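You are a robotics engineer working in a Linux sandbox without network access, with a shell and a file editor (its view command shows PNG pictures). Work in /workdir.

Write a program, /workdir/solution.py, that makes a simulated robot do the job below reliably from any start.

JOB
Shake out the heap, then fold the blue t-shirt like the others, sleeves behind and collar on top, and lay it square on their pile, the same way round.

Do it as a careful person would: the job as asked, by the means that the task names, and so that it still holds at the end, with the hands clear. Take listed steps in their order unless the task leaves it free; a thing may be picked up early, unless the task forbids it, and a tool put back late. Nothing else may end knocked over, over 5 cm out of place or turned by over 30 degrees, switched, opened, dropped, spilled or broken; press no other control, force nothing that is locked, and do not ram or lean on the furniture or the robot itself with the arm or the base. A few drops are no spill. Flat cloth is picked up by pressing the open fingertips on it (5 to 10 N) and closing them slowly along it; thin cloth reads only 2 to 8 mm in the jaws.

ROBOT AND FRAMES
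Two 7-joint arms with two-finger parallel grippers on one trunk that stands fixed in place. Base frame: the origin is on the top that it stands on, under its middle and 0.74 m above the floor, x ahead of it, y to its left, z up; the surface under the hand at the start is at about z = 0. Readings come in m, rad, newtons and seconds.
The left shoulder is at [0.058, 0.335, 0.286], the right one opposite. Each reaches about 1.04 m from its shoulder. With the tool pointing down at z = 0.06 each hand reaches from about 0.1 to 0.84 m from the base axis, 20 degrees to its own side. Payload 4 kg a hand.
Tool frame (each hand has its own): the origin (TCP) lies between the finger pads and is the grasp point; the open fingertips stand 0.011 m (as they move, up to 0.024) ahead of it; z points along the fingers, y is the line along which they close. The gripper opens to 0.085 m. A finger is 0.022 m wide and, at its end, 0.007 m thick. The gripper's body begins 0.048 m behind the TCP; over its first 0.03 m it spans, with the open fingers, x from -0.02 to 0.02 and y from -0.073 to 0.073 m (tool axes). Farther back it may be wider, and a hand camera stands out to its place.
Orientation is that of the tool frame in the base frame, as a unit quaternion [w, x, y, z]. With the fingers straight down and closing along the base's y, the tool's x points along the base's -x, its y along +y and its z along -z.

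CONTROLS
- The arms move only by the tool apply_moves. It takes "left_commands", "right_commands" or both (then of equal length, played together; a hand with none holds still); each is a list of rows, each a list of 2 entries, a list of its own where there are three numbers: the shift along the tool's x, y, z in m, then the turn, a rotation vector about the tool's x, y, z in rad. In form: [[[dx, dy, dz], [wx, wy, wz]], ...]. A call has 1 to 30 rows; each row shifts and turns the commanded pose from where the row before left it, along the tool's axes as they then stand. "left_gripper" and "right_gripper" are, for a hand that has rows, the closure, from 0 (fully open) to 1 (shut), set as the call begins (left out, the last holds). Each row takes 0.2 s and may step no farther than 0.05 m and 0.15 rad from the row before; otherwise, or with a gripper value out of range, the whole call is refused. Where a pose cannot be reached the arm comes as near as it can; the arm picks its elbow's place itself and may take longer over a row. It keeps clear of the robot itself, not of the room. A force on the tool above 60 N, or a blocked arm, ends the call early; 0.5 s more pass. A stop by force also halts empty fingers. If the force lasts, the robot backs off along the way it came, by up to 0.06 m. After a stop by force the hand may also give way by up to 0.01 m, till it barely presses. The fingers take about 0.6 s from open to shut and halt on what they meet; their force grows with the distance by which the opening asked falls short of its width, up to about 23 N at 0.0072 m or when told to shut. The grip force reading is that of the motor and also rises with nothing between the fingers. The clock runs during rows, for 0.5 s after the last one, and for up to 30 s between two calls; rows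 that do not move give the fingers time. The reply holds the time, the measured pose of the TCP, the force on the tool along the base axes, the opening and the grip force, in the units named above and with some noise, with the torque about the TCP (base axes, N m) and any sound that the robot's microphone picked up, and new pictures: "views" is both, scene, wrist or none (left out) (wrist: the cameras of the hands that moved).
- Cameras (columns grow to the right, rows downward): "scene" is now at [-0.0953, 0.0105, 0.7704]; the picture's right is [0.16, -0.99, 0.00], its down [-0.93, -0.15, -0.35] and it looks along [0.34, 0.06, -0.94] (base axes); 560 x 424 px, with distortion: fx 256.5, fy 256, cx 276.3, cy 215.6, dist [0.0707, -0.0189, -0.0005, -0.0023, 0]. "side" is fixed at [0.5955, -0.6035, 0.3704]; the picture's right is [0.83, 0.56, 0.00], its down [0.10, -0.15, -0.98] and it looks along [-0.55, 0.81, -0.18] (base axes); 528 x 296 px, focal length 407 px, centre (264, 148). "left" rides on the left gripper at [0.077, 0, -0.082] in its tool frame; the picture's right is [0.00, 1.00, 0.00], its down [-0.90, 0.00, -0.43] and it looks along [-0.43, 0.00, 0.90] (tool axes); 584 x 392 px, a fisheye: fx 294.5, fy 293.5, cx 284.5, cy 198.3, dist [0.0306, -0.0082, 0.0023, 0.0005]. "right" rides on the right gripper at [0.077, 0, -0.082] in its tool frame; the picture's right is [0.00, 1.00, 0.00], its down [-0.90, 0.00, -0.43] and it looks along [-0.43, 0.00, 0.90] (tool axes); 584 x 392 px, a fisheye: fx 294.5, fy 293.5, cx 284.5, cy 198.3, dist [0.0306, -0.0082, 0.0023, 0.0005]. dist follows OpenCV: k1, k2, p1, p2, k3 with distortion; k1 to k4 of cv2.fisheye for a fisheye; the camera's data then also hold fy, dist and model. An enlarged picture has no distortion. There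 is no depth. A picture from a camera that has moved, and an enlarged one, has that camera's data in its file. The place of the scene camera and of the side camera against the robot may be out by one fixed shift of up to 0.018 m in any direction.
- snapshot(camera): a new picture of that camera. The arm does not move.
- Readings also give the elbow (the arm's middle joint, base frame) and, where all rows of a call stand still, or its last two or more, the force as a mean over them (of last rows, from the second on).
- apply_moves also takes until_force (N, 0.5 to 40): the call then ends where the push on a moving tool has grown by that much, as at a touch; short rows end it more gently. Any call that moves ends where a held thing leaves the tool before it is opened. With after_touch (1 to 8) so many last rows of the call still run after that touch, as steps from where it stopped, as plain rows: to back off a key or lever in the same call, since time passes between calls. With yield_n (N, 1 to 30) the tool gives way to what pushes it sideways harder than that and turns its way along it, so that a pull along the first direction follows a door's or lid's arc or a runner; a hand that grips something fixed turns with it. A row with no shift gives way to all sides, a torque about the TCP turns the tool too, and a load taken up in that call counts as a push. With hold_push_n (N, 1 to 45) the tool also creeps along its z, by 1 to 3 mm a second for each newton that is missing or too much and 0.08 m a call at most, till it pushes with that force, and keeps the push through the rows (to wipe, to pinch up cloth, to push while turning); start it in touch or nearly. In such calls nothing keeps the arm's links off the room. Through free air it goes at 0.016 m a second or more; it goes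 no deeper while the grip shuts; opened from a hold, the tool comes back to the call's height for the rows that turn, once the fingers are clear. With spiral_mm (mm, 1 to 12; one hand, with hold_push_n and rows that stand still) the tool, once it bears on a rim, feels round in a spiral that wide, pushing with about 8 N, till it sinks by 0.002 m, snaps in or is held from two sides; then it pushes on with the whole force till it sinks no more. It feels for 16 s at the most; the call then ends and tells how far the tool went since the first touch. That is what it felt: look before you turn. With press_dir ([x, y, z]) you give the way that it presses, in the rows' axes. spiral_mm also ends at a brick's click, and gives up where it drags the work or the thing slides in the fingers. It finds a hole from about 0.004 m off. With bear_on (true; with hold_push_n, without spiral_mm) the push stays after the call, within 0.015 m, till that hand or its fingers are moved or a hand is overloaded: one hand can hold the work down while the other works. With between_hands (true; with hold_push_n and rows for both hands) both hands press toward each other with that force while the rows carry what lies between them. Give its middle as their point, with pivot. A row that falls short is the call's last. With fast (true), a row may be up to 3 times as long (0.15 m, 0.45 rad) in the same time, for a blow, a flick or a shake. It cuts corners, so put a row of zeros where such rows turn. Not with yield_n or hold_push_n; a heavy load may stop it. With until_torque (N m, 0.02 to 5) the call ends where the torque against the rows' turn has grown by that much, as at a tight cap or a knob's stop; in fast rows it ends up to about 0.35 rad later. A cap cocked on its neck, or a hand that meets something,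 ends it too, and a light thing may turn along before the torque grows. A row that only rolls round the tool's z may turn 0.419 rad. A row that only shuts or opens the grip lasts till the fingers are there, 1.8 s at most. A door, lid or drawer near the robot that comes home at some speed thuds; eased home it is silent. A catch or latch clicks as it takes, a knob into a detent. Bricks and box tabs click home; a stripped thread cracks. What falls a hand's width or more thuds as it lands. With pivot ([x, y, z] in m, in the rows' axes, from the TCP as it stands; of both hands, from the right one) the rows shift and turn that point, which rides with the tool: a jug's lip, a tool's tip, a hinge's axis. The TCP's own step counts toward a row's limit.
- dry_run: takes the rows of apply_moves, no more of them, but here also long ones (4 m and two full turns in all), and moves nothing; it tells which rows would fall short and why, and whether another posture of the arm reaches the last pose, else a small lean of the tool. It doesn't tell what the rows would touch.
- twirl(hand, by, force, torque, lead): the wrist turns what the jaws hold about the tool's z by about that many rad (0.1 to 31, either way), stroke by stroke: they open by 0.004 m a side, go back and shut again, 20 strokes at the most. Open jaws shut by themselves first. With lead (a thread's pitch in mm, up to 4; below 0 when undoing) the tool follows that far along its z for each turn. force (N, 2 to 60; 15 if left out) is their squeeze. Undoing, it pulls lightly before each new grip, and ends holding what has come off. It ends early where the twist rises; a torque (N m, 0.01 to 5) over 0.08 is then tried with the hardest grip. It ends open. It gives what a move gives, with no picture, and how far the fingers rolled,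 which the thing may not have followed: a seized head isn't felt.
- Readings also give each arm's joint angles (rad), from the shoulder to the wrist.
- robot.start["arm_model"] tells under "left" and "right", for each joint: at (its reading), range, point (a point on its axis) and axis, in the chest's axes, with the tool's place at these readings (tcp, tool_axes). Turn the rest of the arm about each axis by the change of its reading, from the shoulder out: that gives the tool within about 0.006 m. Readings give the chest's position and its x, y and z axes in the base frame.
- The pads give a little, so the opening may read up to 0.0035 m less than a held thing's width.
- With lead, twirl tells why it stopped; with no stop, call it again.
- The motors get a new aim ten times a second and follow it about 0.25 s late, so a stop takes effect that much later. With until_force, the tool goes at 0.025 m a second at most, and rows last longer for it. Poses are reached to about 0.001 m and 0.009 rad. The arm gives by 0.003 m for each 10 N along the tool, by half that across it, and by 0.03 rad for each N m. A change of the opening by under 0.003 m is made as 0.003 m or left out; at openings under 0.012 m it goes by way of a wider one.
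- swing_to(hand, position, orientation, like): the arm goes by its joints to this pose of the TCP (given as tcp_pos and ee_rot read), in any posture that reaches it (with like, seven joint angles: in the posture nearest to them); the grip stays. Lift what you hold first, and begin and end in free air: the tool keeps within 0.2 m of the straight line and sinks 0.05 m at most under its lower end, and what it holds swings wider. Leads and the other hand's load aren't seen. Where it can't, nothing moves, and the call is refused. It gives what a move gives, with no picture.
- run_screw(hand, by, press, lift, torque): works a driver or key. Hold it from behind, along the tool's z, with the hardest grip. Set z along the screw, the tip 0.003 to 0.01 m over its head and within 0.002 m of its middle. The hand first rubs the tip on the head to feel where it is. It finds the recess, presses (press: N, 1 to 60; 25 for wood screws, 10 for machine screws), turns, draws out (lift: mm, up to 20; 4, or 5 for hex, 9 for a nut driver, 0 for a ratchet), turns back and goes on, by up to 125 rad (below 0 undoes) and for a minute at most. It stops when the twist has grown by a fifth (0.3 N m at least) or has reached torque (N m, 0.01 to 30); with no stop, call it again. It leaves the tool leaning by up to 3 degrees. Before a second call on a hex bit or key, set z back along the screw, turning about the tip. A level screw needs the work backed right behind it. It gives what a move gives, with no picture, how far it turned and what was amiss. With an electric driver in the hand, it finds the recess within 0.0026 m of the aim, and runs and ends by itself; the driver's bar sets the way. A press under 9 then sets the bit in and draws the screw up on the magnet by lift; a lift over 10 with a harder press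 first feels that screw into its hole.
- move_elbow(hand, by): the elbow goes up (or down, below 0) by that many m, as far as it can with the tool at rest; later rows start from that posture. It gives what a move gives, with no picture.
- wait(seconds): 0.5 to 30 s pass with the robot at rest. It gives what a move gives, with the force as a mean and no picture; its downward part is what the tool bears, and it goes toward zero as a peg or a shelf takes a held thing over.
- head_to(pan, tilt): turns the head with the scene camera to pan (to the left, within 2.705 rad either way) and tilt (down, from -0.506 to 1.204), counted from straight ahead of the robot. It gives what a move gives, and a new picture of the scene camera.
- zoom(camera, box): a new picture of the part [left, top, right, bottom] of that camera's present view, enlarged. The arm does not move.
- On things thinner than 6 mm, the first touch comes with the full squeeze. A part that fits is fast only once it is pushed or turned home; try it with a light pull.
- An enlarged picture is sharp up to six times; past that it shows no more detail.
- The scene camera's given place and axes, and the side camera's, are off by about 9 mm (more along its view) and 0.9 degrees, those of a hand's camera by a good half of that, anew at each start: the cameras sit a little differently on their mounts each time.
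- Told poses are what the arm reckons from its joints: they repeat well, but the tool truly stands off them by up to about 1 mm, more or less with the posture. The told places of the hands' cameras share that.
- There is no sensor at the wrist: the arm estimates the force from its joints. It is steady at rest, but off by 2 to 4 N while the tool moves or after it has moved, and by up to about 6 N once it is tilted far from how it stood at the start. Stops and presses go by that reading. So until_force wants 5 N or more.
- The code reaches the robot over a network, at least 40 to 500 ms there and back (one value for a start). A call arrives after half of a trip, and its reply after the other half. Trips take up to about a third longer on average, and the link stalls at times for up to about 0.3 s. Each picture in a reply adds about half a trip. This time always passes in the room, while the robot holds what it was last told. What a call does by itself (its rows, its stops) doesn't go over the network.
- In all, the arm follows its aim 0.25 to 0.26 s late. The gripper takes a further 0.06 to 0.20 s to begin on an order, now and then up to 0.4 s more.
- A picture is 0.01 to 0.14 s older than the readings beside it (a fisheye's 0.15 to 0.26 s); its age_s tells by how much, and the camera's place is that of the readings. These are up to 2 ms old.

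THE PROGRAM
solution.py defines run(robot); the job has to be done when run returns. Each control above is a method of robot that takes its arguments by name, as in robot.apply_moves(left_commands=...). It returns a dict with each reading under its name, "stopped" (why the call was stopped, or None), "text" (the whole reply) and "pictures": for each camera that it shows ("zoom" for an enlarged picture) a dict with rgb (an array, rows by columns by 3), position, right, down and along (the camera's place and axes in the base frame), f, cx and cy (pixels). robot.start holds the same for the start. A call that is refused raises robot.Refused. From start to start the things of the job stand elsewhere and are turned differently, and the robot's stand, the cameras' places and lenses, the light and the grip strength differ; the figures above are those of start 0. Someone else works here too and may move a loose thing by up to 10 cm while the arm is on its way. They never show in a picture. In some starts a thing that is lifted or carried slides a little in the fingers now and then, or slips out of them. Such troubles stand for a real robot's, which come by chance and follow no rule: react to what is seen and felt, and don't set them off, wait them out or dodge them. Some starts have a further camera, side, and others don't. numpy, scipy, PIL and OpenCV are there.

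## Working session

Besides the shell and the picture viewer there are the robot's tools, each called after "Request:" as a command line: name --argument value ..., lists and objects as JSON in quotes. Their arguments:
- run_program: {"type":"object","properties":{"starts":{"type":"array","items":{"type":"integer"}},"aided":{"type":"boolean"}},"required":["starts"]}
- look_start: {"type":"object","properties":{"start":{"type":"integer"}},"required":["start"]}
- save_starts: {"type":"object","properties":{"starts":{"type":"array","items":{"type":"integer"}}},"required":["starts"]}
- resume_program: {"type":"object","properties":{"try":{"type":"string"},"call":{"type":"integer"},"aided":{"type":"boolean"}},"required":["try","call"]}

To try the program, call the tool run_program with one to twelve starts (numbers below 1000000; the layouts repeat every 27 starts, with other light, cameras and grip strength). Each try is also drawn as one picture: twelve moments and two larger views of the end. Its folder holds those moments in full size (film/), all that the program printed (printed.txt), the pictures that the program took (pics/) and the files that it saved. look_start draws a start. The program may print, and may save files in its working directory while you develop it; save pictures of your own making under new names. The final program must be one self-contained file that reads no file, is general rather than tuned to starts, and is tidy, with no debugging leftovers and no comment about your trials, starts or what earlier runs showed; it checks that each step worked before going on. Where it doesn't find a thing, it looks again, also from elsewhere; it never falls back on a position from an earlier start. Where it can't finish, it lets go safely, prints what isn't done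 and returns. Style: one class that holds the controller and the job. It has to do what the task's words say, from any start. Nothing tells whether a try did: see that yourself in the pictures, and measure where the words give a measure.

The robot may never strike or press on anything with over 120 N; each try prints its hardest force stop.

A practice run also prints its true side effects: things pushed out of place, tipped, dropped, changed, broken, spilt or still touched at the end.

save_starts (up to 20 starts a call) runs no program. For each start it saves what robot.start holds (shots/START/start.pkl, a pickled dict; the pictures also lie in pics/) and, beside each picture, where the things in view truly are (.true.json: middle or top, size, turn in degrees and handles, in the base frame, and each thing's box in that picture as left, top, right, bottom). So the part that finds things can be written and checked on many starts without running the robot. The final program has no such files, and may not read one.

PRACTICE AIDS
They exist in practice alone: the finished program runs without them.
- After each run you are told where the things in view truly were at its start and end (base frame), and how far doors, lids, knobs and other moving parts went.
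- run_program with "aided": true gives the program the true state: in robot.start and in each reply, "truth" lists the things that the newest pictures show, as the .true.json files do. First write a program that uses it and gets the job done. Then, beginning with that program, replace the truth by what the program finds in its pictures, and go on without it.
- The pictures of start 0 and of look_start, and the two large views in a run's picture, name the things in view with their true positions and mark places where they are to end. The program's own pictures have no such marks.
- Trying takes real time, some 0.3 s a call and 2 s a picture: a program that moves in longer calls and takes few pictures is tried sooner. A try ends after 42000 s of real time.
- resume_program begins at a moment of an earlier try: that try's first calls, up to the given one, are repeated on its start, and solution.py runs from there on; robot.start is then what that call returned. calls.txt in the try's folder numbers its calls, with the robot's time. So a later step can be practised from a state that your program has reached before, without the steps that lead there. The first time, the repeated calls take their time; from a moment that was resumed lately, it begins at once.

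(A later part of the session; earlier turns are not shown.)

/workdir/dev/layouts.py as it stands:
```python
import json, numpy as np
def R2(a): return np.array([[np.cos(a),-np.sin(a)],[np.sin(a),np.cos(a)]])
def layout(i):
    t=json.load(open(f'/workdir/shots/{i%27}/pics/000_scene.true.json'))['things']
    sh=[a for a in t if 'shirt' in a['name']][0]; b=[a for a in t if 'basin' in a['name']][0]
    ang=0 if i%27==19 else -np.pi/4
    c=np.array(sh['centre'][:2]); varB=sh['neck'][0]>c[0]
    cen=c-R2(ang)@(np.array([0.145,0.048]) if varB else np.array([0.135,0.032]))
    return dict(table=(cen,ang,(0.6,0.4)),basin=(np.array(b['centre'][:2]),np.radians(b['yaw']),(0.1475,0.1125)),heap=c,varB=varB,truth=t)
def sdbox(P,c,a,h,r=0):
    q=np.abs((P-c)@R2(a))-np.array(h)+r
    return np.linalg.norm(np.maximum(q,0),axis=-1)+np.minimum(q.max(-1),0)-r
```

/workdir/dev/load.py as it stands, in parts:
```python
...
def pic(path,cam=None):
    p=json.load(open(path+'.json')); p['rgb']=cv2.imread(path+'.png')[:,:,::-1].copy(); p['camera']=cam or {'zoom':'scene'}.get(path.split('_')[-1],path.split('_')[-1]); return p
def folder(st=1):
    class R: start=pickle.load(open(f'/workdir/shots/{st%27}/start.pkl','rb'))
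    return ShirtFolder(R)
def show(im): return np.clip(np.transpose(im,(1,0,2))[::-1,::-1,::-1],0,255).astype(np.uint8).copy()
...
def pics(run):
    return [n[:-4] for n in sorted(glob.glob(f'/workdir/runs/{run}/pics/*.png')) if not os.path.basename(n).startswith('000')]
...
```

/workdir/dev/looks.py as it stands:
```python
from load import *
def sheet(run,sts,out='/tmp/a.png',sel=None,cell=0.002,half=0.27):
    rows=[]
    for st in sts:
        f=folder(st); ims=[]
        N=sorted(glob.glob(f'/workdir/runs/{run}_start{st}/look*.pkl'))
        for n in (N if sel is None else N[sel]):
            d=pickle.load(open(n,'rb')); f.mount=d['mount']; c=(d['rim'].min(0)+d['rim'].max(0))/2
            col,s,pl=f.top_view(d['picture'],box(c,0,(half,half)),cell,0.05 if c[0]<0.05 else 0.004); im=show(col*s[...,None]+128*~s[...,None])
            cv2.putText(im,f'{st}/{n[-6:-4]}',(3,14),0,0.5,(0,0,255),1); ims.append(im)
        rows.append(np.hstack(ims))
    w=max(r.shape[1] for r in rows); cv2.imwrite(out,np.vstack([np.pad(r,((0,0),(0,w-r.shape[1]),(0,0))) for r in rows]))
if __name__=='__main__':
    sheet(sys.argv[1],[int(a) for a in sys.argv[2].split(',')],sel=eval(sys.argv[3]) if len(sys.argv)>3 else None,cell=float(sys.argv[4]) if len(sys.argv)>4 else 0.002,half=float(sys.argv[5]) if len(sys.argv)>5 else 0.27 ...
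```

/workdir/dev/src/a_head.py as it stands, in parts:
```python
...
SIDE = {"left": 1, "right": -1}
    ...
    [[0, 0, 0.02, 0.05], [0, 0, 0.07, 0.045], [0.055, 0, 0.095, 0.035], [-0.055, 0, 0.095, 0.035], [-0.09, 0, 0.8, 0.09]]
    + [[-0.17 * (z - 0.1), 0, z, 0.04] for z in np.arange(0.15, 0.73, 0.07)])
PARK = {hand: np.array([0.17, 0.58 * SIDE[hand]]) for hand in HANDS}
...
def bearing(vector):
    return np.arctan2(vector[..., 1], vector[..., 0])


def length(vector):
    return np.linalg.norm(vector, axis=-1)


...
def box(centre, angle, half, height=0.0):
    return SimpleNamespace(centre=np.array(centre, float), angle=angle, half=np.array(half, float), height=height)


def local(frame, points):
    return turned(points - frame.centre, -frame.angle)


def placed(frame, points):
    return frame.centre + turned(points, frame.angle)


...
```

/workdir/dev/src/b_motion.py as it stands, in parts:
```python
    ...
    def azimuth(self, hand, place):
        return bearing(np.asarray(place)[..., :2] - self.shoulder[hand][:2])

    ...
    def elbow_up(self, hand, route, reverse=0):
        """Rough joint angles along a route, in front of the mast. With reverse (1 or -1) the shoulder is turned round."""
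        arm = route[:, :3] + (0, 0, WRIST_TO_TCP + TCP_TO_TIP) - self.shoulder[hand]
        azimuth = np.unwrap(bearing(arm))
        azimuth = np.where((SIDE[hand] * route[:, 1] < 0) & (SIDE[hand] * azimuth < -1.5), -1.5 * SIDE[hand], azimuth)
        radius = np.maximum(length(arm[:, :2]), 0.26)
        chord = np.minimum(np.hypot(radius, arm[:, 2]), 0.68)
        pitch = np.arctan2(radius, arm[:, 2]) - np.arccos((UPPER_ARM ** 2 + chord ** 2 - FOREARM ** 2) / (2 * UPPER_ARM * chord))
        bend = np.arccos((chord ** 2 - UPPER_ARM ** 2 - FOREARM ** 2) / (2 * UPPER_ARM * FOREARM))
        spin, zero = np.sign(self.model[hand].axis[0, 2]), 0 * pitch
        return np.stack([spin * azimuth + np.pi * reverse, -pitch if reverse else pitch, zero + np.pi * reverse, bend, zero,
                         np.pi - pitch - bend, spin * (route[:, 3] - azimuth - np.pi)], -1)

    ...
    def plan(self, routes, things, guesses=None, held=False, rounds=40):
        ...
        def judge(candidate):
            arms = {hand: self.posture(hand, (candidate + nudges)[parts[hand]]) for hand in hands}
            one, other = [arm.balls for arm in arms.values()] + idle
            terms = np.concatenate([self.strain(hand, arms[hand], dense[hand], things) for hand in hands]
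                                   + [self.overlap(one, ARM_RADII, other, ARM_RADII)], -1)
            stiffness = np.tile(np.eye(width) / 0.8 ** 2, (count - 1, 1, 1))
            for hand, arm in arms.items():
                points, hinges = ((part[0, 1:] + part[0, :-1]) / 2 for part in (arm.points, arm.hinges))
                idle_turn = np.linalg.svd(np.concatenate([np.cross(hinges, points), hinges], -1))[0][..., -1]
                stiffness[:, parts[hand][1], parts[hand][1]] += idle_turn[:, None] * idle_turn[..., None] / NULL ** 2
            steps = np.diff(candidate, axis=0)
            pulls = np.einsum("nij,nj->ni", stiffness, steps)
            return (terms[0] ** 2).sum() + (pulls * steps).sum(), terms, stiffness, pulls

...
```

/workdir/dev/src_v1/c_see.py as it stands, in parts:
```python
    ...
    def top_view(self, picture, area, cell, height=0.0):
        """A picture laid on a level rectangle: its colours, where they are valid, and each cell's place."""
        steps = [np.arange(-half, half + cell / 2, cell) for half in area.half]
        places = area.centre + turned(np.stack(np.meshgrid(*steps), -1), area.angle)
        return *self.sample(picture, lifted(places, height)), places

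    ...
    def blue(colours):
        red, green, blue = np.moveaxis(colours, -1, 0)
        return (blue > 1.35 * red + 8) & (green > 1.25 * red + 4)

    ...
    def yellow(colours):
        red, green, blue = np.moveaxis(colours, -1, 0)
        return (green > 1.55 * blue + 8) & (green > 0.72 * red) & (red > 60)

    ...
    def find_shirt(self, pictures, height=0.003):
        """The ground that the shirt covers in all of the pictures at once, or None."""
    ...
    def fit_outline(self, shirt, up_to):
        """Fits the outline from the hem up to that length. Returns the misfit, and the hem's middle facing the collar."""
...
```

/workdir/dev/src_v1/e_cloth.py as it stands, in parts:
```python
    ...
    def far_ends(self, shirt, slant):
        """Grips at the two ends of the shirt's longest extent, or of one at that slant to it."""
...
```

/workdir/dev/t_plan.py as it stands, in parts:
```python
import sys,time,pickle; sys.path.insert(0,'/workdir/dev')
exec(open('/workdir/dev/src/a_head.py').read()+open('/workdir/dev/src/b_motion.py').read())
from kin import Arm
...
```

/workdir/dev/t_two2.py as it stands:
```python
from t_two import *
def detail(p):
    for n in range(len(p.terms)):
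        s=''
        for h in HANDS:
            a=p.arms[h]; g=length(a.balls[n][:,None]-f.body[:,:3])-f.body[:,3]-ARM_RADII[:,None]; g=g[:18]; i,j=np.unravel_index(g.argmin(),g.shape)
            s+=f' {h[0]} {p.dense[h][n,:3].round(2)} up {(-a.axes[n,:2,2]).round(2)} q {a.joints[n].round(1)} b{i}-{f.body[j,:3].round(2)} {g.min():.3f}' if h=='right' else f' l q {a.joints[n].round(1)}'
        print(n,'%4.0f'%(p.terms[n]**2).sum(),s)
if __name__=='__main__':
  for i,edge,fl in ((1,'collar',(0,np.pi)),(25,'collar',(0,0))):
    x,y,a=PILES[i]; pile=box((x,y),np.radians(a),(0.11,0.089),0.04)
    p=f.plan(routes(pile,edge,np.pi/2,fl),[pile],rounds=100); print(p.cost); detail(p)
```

View /tmp/a.png

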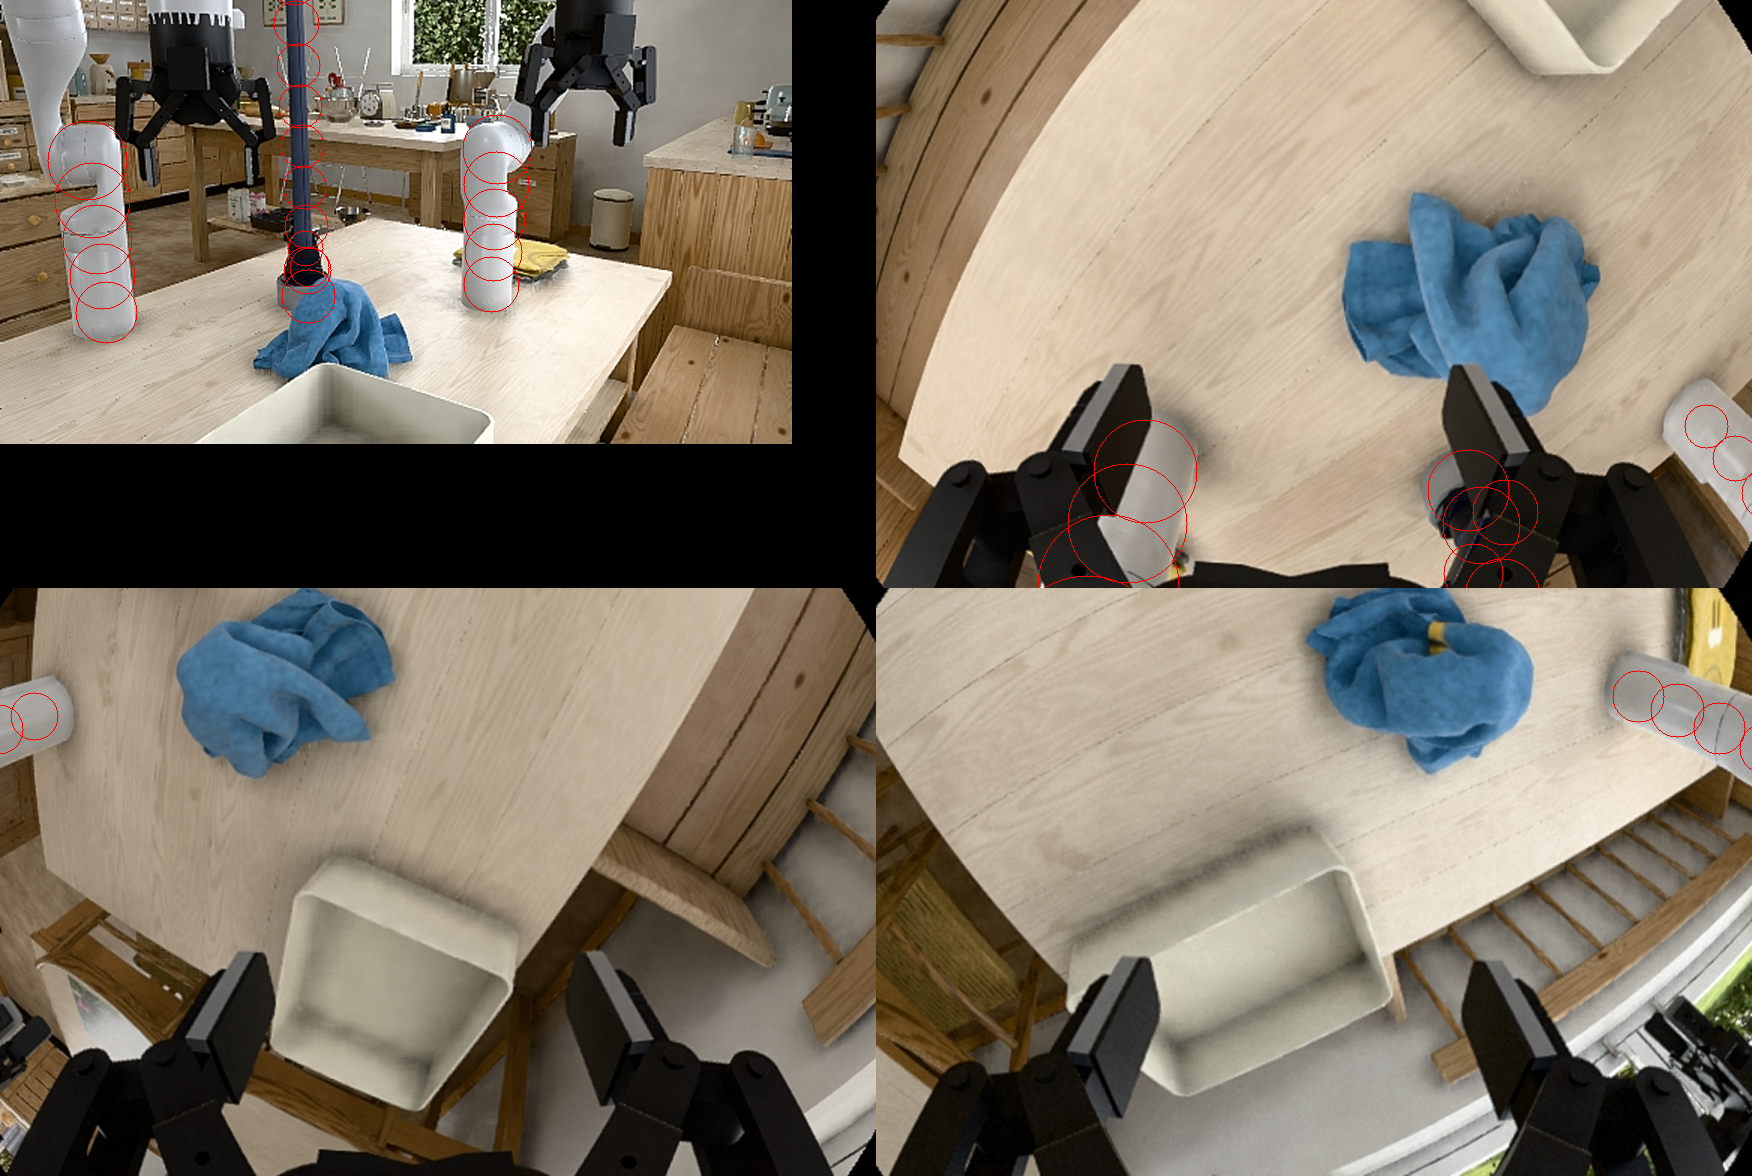

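```bash
cd /workdir/dev; python3 - <<'E'
s=open('src/b_motion.py').read()
old=s[s.index("        azimuth = np.unwrap(bearing(arm))\n"):s.index("        chord = np.minimum(np.hypot")]
new='''        azimuth, radius = np.unwrap(bearing(arm)), np.maximum(length(arm[:, :2]), 0.26)
        behind = (SIDE[hand] * route[:, 1] < 0) & (SIDE[hand] * azimuth < -1.5)
        azimuth[behind], radius[behind] = np.maximum(SIDE[hand] * azimuth[behind], -1.75) * SIDE[hand], 0.53
'''
s=s.replace(old,new).replace("np.eye(width) / 0.8 ** 2","np.eye(width) / 0.5 ** 2")
open('src/b_motion.py','w').write(s)
s=open('src/a_head.py').read()
s=s.replace("[[-0.17 * (z - 0.1), 0, z, 0.04] for z in np.arange(0.15, 0.73, 0.07)]","[[-0.17 * (z - 0.1), 0, z, 0.03] for z in np.arange(0.15, 0.73, 0.05)]")
open('src/a_head.py','w').write(s)
E
export OMP_NUM_THREADS=1 OPENBLAS_NUM_THREADS=1; (python3 t_two.py 1,4,0 > /tmp/o1 2>&1 & python3 t_two.py 2,25,6 > /tmp/o2 2>&1; wait); cat /tmp/o1 /tmp/o2;python3 t_two2.py | cut -c1-200 | awk '$1>11'
```

```text
1 collar 12 6s (30, 0, [0.0, 2.0], 0, {'Llean': 3, 'Rlean': 4, 'smooth': 18}) (43, 1.6, [-1.0, 1.0], 0, {'Llean': 9, 'Rlean': 5, 'smooth': 24})
1 fold 12 6s (30, 0, [0.0, 2.0], 0, {'Rlean': 3, 'Rroll': 4, 'smooth': 19}) (39, 1.6, [-1.0, 1.0], 0, {'Llean': 8, 'Rlean': 4, 'smooth': 23})
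4 collar 12 5s (43, 0, [0.0, 2.0], 0, {'Llean': 3, 'Rpos': 5, 'Rlean': 4, 'Ryaw': 3, 'smooth': 21}) (49, 1.6, [-1.0, 1.0], 0, {'Llean': 9, 'Rlean': 4, 'Ryaw': 4, 'smooth': 26})
4 fold 12 7s (43, 1.6, [-1.0, 1.0], 0, {'Llean': 9, 'smooth': 24}) (46, 0, [0.0, 2.0], 0, {'Rpos': 6, 'Ryaw': 5, 'Rroll': 3, 'Rbody': 4, 'smooth': 22})
0 collar 12 6s (30, 0, [0.0, 2.0], 0, {'Rlean': 3, 'smooth': 19}) (39, 1.6, [-1.0, 1.0], 0, {'Llean': 9, 'smooth': 21})
0 fold 12 5s (26, 0, [0.0, 1.0], 0, {'smooth': 18}) (29, 0, [0.0, 2.0], 0, {'Rroll': 3, 'smooth': 18})
2 collar 12 6s (31, 0, [0.0, 2.0], 0, {'Llean': 4, 'Rlean': 4, 'smooth': 18}) (43, 1.6, [-1.0, 1.0], 0, {'Llean': 9, 'Rlean': 4, 'smooth': 25})
2 fold 12 5s (31, 0, [0.0, 2.0], 0, {'Llean': 3, 'Rroll': 3, 'smooth': 20}) (40, 1.6, [-1.0, 1.0], 0, {'Llean': 8, 'Rlean': 4, 'smooth': 23})
25 collar 14 5s (26, 0, [0.0, 1.0], 0, {'Llean': 4, 'Rlean': 4, 'smooth': 17}) (30, 0, [0.0, 2.0], 0, {'Llean': 3, 'Rlean': 4, 'Rroll': 3, 'smooth': 17})
25 fold 14 7s (25, 0, [0.0, 1.0], 0, {'Rlean': 4, 'smooth': 16}) (28, 0, [0.0, 2.0], 0, {'Rlean': 4, 'Rroll': 4, 'smooth': 16})
6 collar 16 6s (21, 0, [0.0, 1.0], 0, {'Rlean': 5, 'smooth': 13}) (25, 0, [0.0, 2.0], 0, {'Rlean': 5, 'Rroll': 4, 'smooth': 13})
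6 fold 16 5s (21, 0, [0.0, 1.0], 0, {'Rlean': 5, 'smooth': 13}) (23, 0, [0.0, 2.0], 0, {'Rlean': 5, 'Rroll': 3, 'smooth': 12})
67.11365119167704
12    1  l q [ 2.4 -0.  -0.5  1.8 -0.   1.5 -2.1] r [-0.05  0.21  0.3 ] up [0.2  0.03] q [ 1.4  0.7 -0.6  1.   0.2  1.5  0.4] b4-[0.06 0.33 0.29] 0.065
13    1  l q [ 2.5 -0.2 -0.7  2.  -0.1  1.2 -2.5] r [-0.12  0.24  0.3 ] up [ 0.09 -0.22] q [ 1.5  0.6 -0.7  1.2  0.4  1.3  0.5] b13-[-0.09  0.    0.6 ] 0.012
14    1  l q [ 2.6 -0.1 -0.8  2.  -0.1  1.  -2.6] r [-0.15  0.32  0.27] up [ 0.19 -0.44] q [ 1.5  0.6 -0.6  1.2  0.5  0.9  0.3] b13-[-0.09  0.    0.6 ] 0.012
15    1  l q [ 2.6  0.  -0.9  2.1 -0.1  0.8 -2.8] r [-0.1   0.37  0.2 ] up [ 0.01 -0.5 ] q [ 1.6  0.7 -0.5  1.3  0.7  0.8  0.2] b13-[-0.08  0.    0.55] 0.012
16    2  l q [ 2.8  0.2 -0.9  2.3 -0.1  0.5 -2.9] r [-0.06  0.42  0.13] up [-0.09 -0.55] q [ 1.6  0.9 -0.3  1.3  0.9  0.6  0.2] b14-[-0.07  0.    0.5 ] 0.012
17    6  l q [ 3.   0.6 -0.8  2.5 -0.1  0.2 -2.9] r [-0.01  0.46  0.06] up [-0.23 -0.57] q [ 1.7  1.  -0.2  1.2  1.   0.6  0.2] b15-[-0.07  0.    0.5 ] 0.010
18    6  l q [ 2.9  0.4 -1.   2.5 -0.2  0.3 -2.9] r [0.01 0.47 0.1 ] up [-0.28 -0.57] q [ 1.7  1.  -0.2  1.1  1.   0.7  0.3] b15-[-0.07  0.    0.5 ] 0.010
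33.060891474349354
12    1  l q [ 2.3 -0.1 -0.4  2.  -0.2  1.2 -2.2] r [-0.06  0.23  0.28] up [ 0.08 -0.17] q [ 1.4  0.6 -0.8  1.2  0.4  1.3 -2.4] b13-[-0.09  0.    0.6 ] 0.051
13    1  l q [ 2.4  0.  -0.5  1.9 -0.3  1.1 -2.4] r [-0.13  0.28  0.27] up [ 0.13 -0.29] q [ 1.5  0.7 -0.7  1.2  0.5  1.1 -2.4] b13-[-0.09  0.    0.6 ] 0.021
14    1  l q [ 2.5  0.2 -0.6  2.  -0.2  1.  -2.6] r [-0.11  0.34  0.2 ] up [ 0.03 -0.36] q [ 1.6  0.8 -0.6  1.1  0.6  1.  -2.5] b7-[0.06 0.33 0.29] 0.014
15    3  l q [ 2.7  0.4 -0.6  2.1 -0.1  0.8 -2.8] r [-0.09  0.41  0.13] up [-0.12 -0.4 ] q [ 1.7  1.  -0.5  1.   0.8  1.  -2.7] b7-[0.06 0.33 0.23] 0.010
16    3  l q [ 2.9  0.5 -0.6  2.2 -0.2  0.5 -2.9] r [-0.07  0.47  0.06] up [-0.14 -0.54] q [ 1.7  1.1 -0.4  1.   1.   0.7 -2.6] b15-[-0.06  0.    0.45] 0.011
17    2  l q [ 2.9  0.5 -0.6  2.2 -0.2  0.5 -2.9] r [-0.07  0.49  0.1 ] up [-0.15 -0.58] q [ 1.7  1.1 -0.4  0.9  1.   0.8 -2.6] b8-[0.06 0.33 0.23] 0.012
```

```bash
cd /workdir/dev; python3 - <<'E'
from load import *
rows=[]
for st in (28,31,43,51):
    f=folder(st); ims=[]
    N=sorted(glob.glob(f'/workdir/runs/008_start{st}/look*.pkl'))[-5:-1]
    for k,n in enumerate(N):
        d=pickle.load(open(n,'rb')); f.mount=d['mount']; f.table=d['table']; f.pile=d['pile']
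        if k==0: sh=f.find_shirt([d['picture']]); m,fr=f.fit_outline(sh,0.16); s,t=local(fr,sh.points).T; fr.angle+=t[s>s.max()-0.04].mean()/0.4
        half=(0.245,[0.24,0.2,0.13,0.13][k])
        col,s,pl=f.top_view(d['picture'],box(placed(fr,(0.215,0)),fr.angle,half),0.0011,0.006); im=show(col*s[...,None]+128*~s[...,None])
        cv2.putText(im,f'{st}/{n[-6:-4]}',(3,14),0,0.5,(0,0,255),1); ims.append(im)
    rows.append(np.hstack(ims))
cv2.imwrite('/tmp/a.png',np.vstack(rows))
E
```

```text
(no output)
```

View /tmp/a.png

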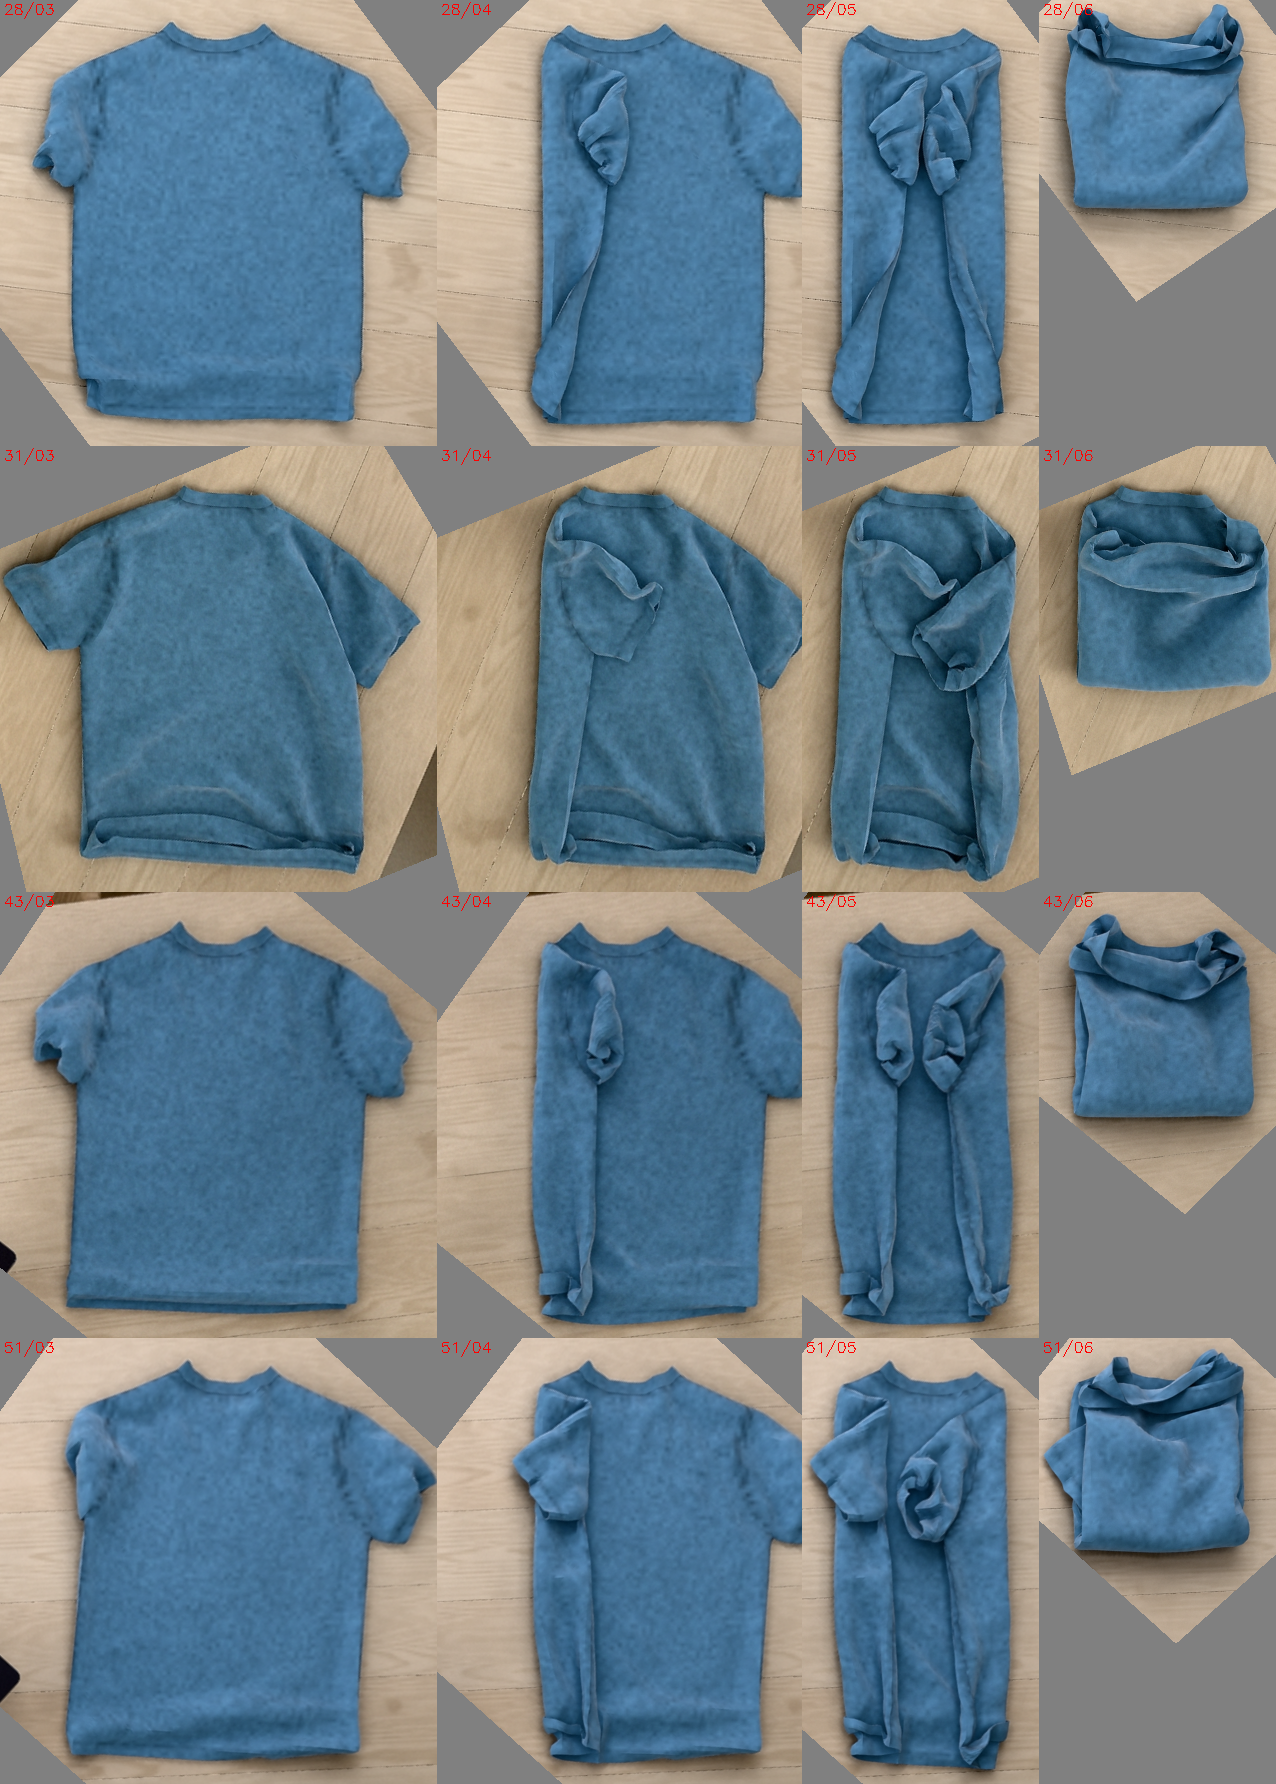

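```bash
cd /workdir/dev; python3 looks.py 008 46,28,31,32,43,51 "slice(0,5)" 0.0018 0.27; python3 - <<'E'
import cv2,numpy as np
im=cv2.imread('/tmp/a.png'); h=im.shape[0]//6
rest=[im[h*i:h*(i+1),:2*h] for i in range(1,6)]
top=im[:h]; W=6*h
cv2.imwrite('/tmp/a.png',np.vstack([np.pad(top,((0,0),(0,W-top.shape[1]),(0,0))),np.hstack(rest[:3]),np.hstack(rest[3:]+[rest[0]*0])]))
E
grep -A3 "LOOK\|pinch<hang_up" ../runs/008_start46/log.txt | grep "LOOK\|gap 0.00" | cut -c1-190 | head -30
```

```text
  LOOK 1 share 0.12 printed False {'name': 'blue t-shirt', 'centre': [0.245, 0.048, 0.033], 'corners': [[0.34, -0.005, 0.03], [0.242, 0.139, 0.004], [0.14, 0.111, 0.004], [0.231, -0.059, 0.0
     l tip [0.277, 0.0914, 0.0129] yaw/lean [4.36, -0.0, 0.02] F [-1.7, 0.6, 6.8] gap 0.0075 10.1 [0.5, 0.6, -0.4, 2.3, 0.7, 0.4, -2.7]
     r tip [0.2354, -0.0295, 0.003] yaw/lean [1.26, -0.05, -0.11] F [2.3, 1.8, 6.9] gap 0.0065 13.5 [1.0, 0.6, -0.1, 2.3, 0.1, 0.1, -3.0]
  LOOK 2 share 0.30 printed False {'name': 'blue t-shirt', 'centre': [0.351, 0.039, 0.016], 'corners': [[0.482, 0.099, 0.007], [0.407, 0.158, 0.013], [0.251, -0.092, 0.016], [0.392, -0.134, 
     l tip [0.4317, 0.1422, 0.0055] yaw/lean [4.4, 0.0, 0.01] F [1.1, -0.2, 6.9] gap 0.0081 25.7 [0.1, 0.8, -0.5, 1.9, 0.6, 0.6, -2.3]
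     r tip [0.3484, -0.1093, 0.0036] yaw/lean [1.26, -0.01, -0.05] F [-0.9, 1.6, 6.2] gap 0.0039 8.2 [0.5, 0.6, -0.2, 2.2, 0.2, 0.3, -2.8]
  LOOK 3 share 0.45 printed False {'name': 'blue t-shirt', 'centre': [0.325, 0.03, 0.014], 'corners': [[0.552, -0.055, 0.012], [0.23, 0.175, 0.015], [0.256, -0.132, 0.013], [0.436, -0.13, 0.
     l tip [0.2555, 0.1443, 0.009] yaw/lean [4.11, -0.0, 0.01] F [0.4, -0.3, 7.0] gap 0.0081 20.5 [0.4, 0.6, -0.4, 2.4, 0.9, 0.3, -2.7]
     r tip [0.5238, -0.0474, 0.0021] yaw/lean [4.11, -0.01, -0.01] F [-0.3, 0.9, 6.9] gap 0.0047 5.4 [0.2, 1.0, -0.6, 1.5, 0.6, 0.9, -0.1]
  LOOK 4 share 0.45 printed False {'name': 'blue t-shirt', 'centre': [0.507, 0.076, 0.013], 'corners': [[0.669, -0.138, 0.002], [0.484, 0.271, 0.017], [0.459, 0.265, 0.011], [0.557, -0.126, 
     l tip [0.4845, 0.2499, 0.0041] yaw/lean [5.13, -0.01, 0.02] F [-0.5, 0.2, 6.8] gap 0.0088 25.6 [-0.2, 0.8, -0.5, 1.9, 0.6, 0.6, -2.7]
     r tip [0.6482, -0.1203, 0.0023] yaw/lean [1.98, 0.0, -0.01] F [-1.6, 0.1, 6.8] gap 0.0044 7.0 [0.1, 1.1, -0.5, 1.1, 0.5, 1.1, -1.8]
  LOOK 5 share 0.33 printed False {'name': 'blue t-shirt', 'centre': [0.29, 0.015, 0.015], 'corners': [[0.306, -0.255, 0.004], [0.249, 0.199, 0.011], [0.231, 0.198, 0.018], [0.297, -0.252, 0
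```

View /tmp/a.png

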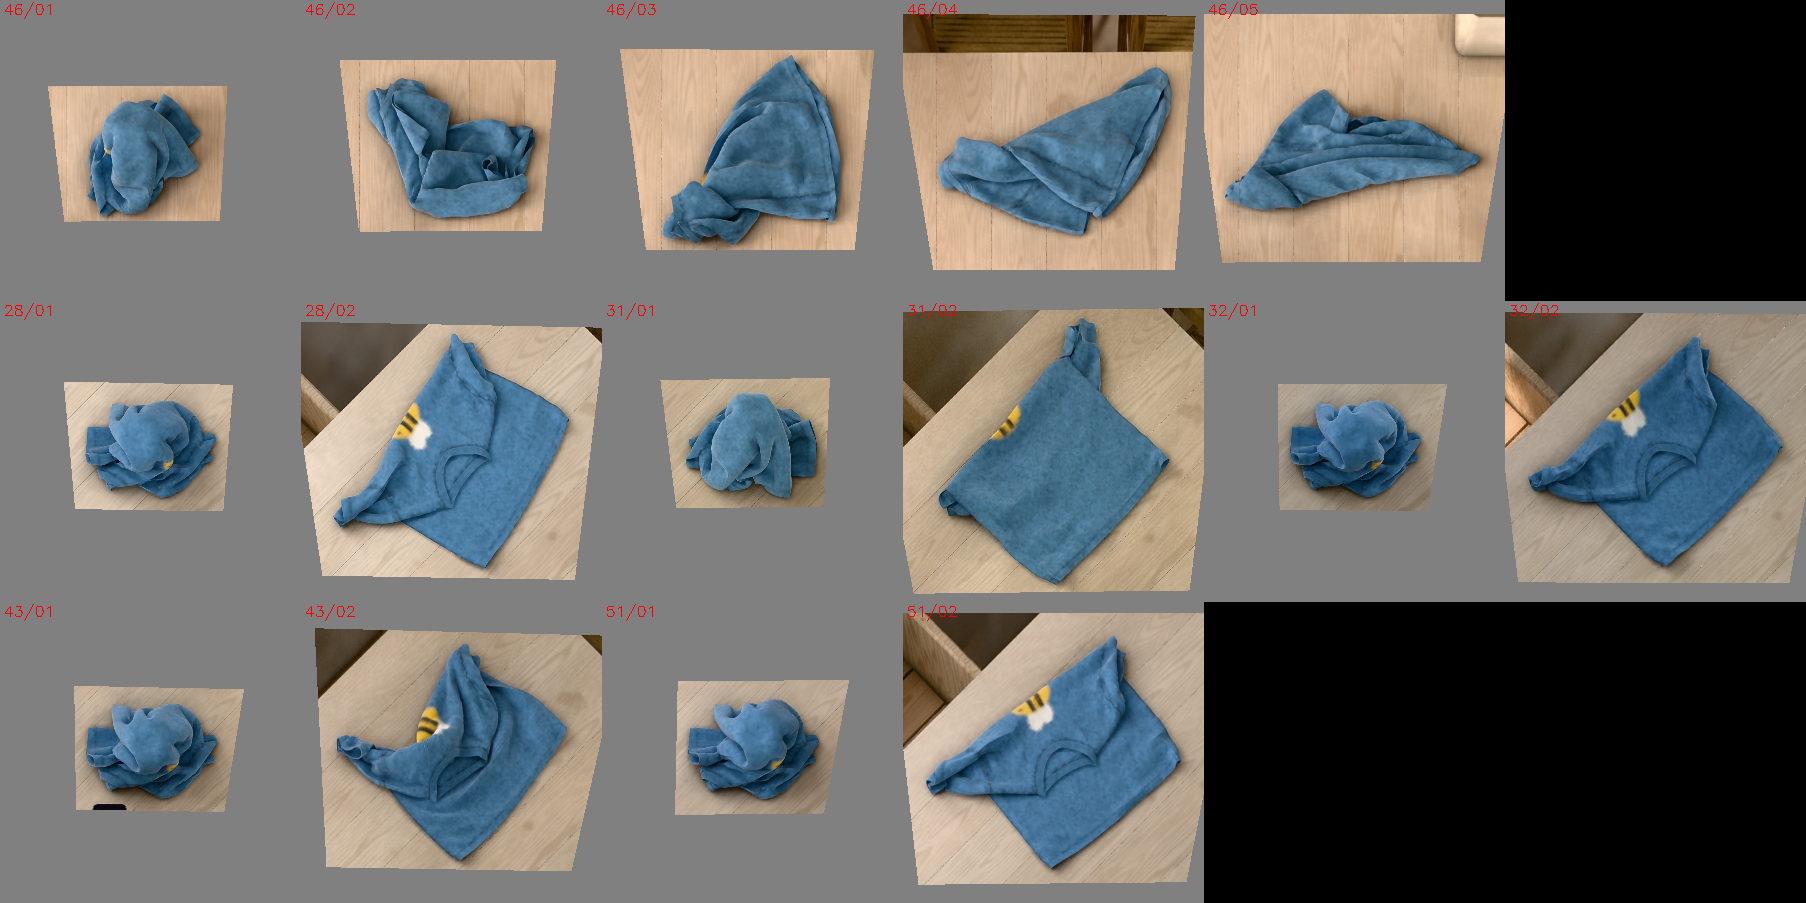

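```bash
cd /workdir/dev; cat > t_foot.py <<'E'
from load import *
rows=[]
for run,st in (('008',46),('008',31),('008',28),('008',43)):
    f=folder(st); d=pickle.load(open(f'/workdir/runs/{run}_start{st}/look01.pkl','rb')); f.mount=d['mount']; f.table=d['table']; f.pile=d['pile']
    W=[n for n in pics(f'{run}_start{st}') if n.endswith(('left','right'))][4:6]; P=[d['picture']]+[pic(w) for w in W]
    sh=f.find_shirt(P); c=sh.points.mean(0); ims=[]; f.HEAP_INSET=0.016
    for p in P:
        col,s,pl=f.top_view(p,box(c,0,(0.18,0.18)),0.001,0.003); b=f.blue(col)|f.yellow(col)
        for q in sh.rim: cv2.circle(col,((q-pl[0,0])/0.001).astype(int).tolist(),1,(255,0,0),-1)
        for q in f.far_ends(sh,0): cv2.circle(col,((q-pl[0,0])/0.001).astype(int).tolist(),4,(0,255,0),-1)
        ims+=[show(col*s[...,None])]
        if p is not P[0]: ims+=[show(b[...,None]*np.ones(3)*255)]
    rows.append(np.hstack(ims)); print(st,sh.share)
cv2.imwrite('/tmp/a.png',np.vstack(rows))
E
python3 t_foot.py
```

```text
46 0.11926121661603417
31 0.18502638971680077
28 0.1855540942151018
43 0.18377309153333582
```

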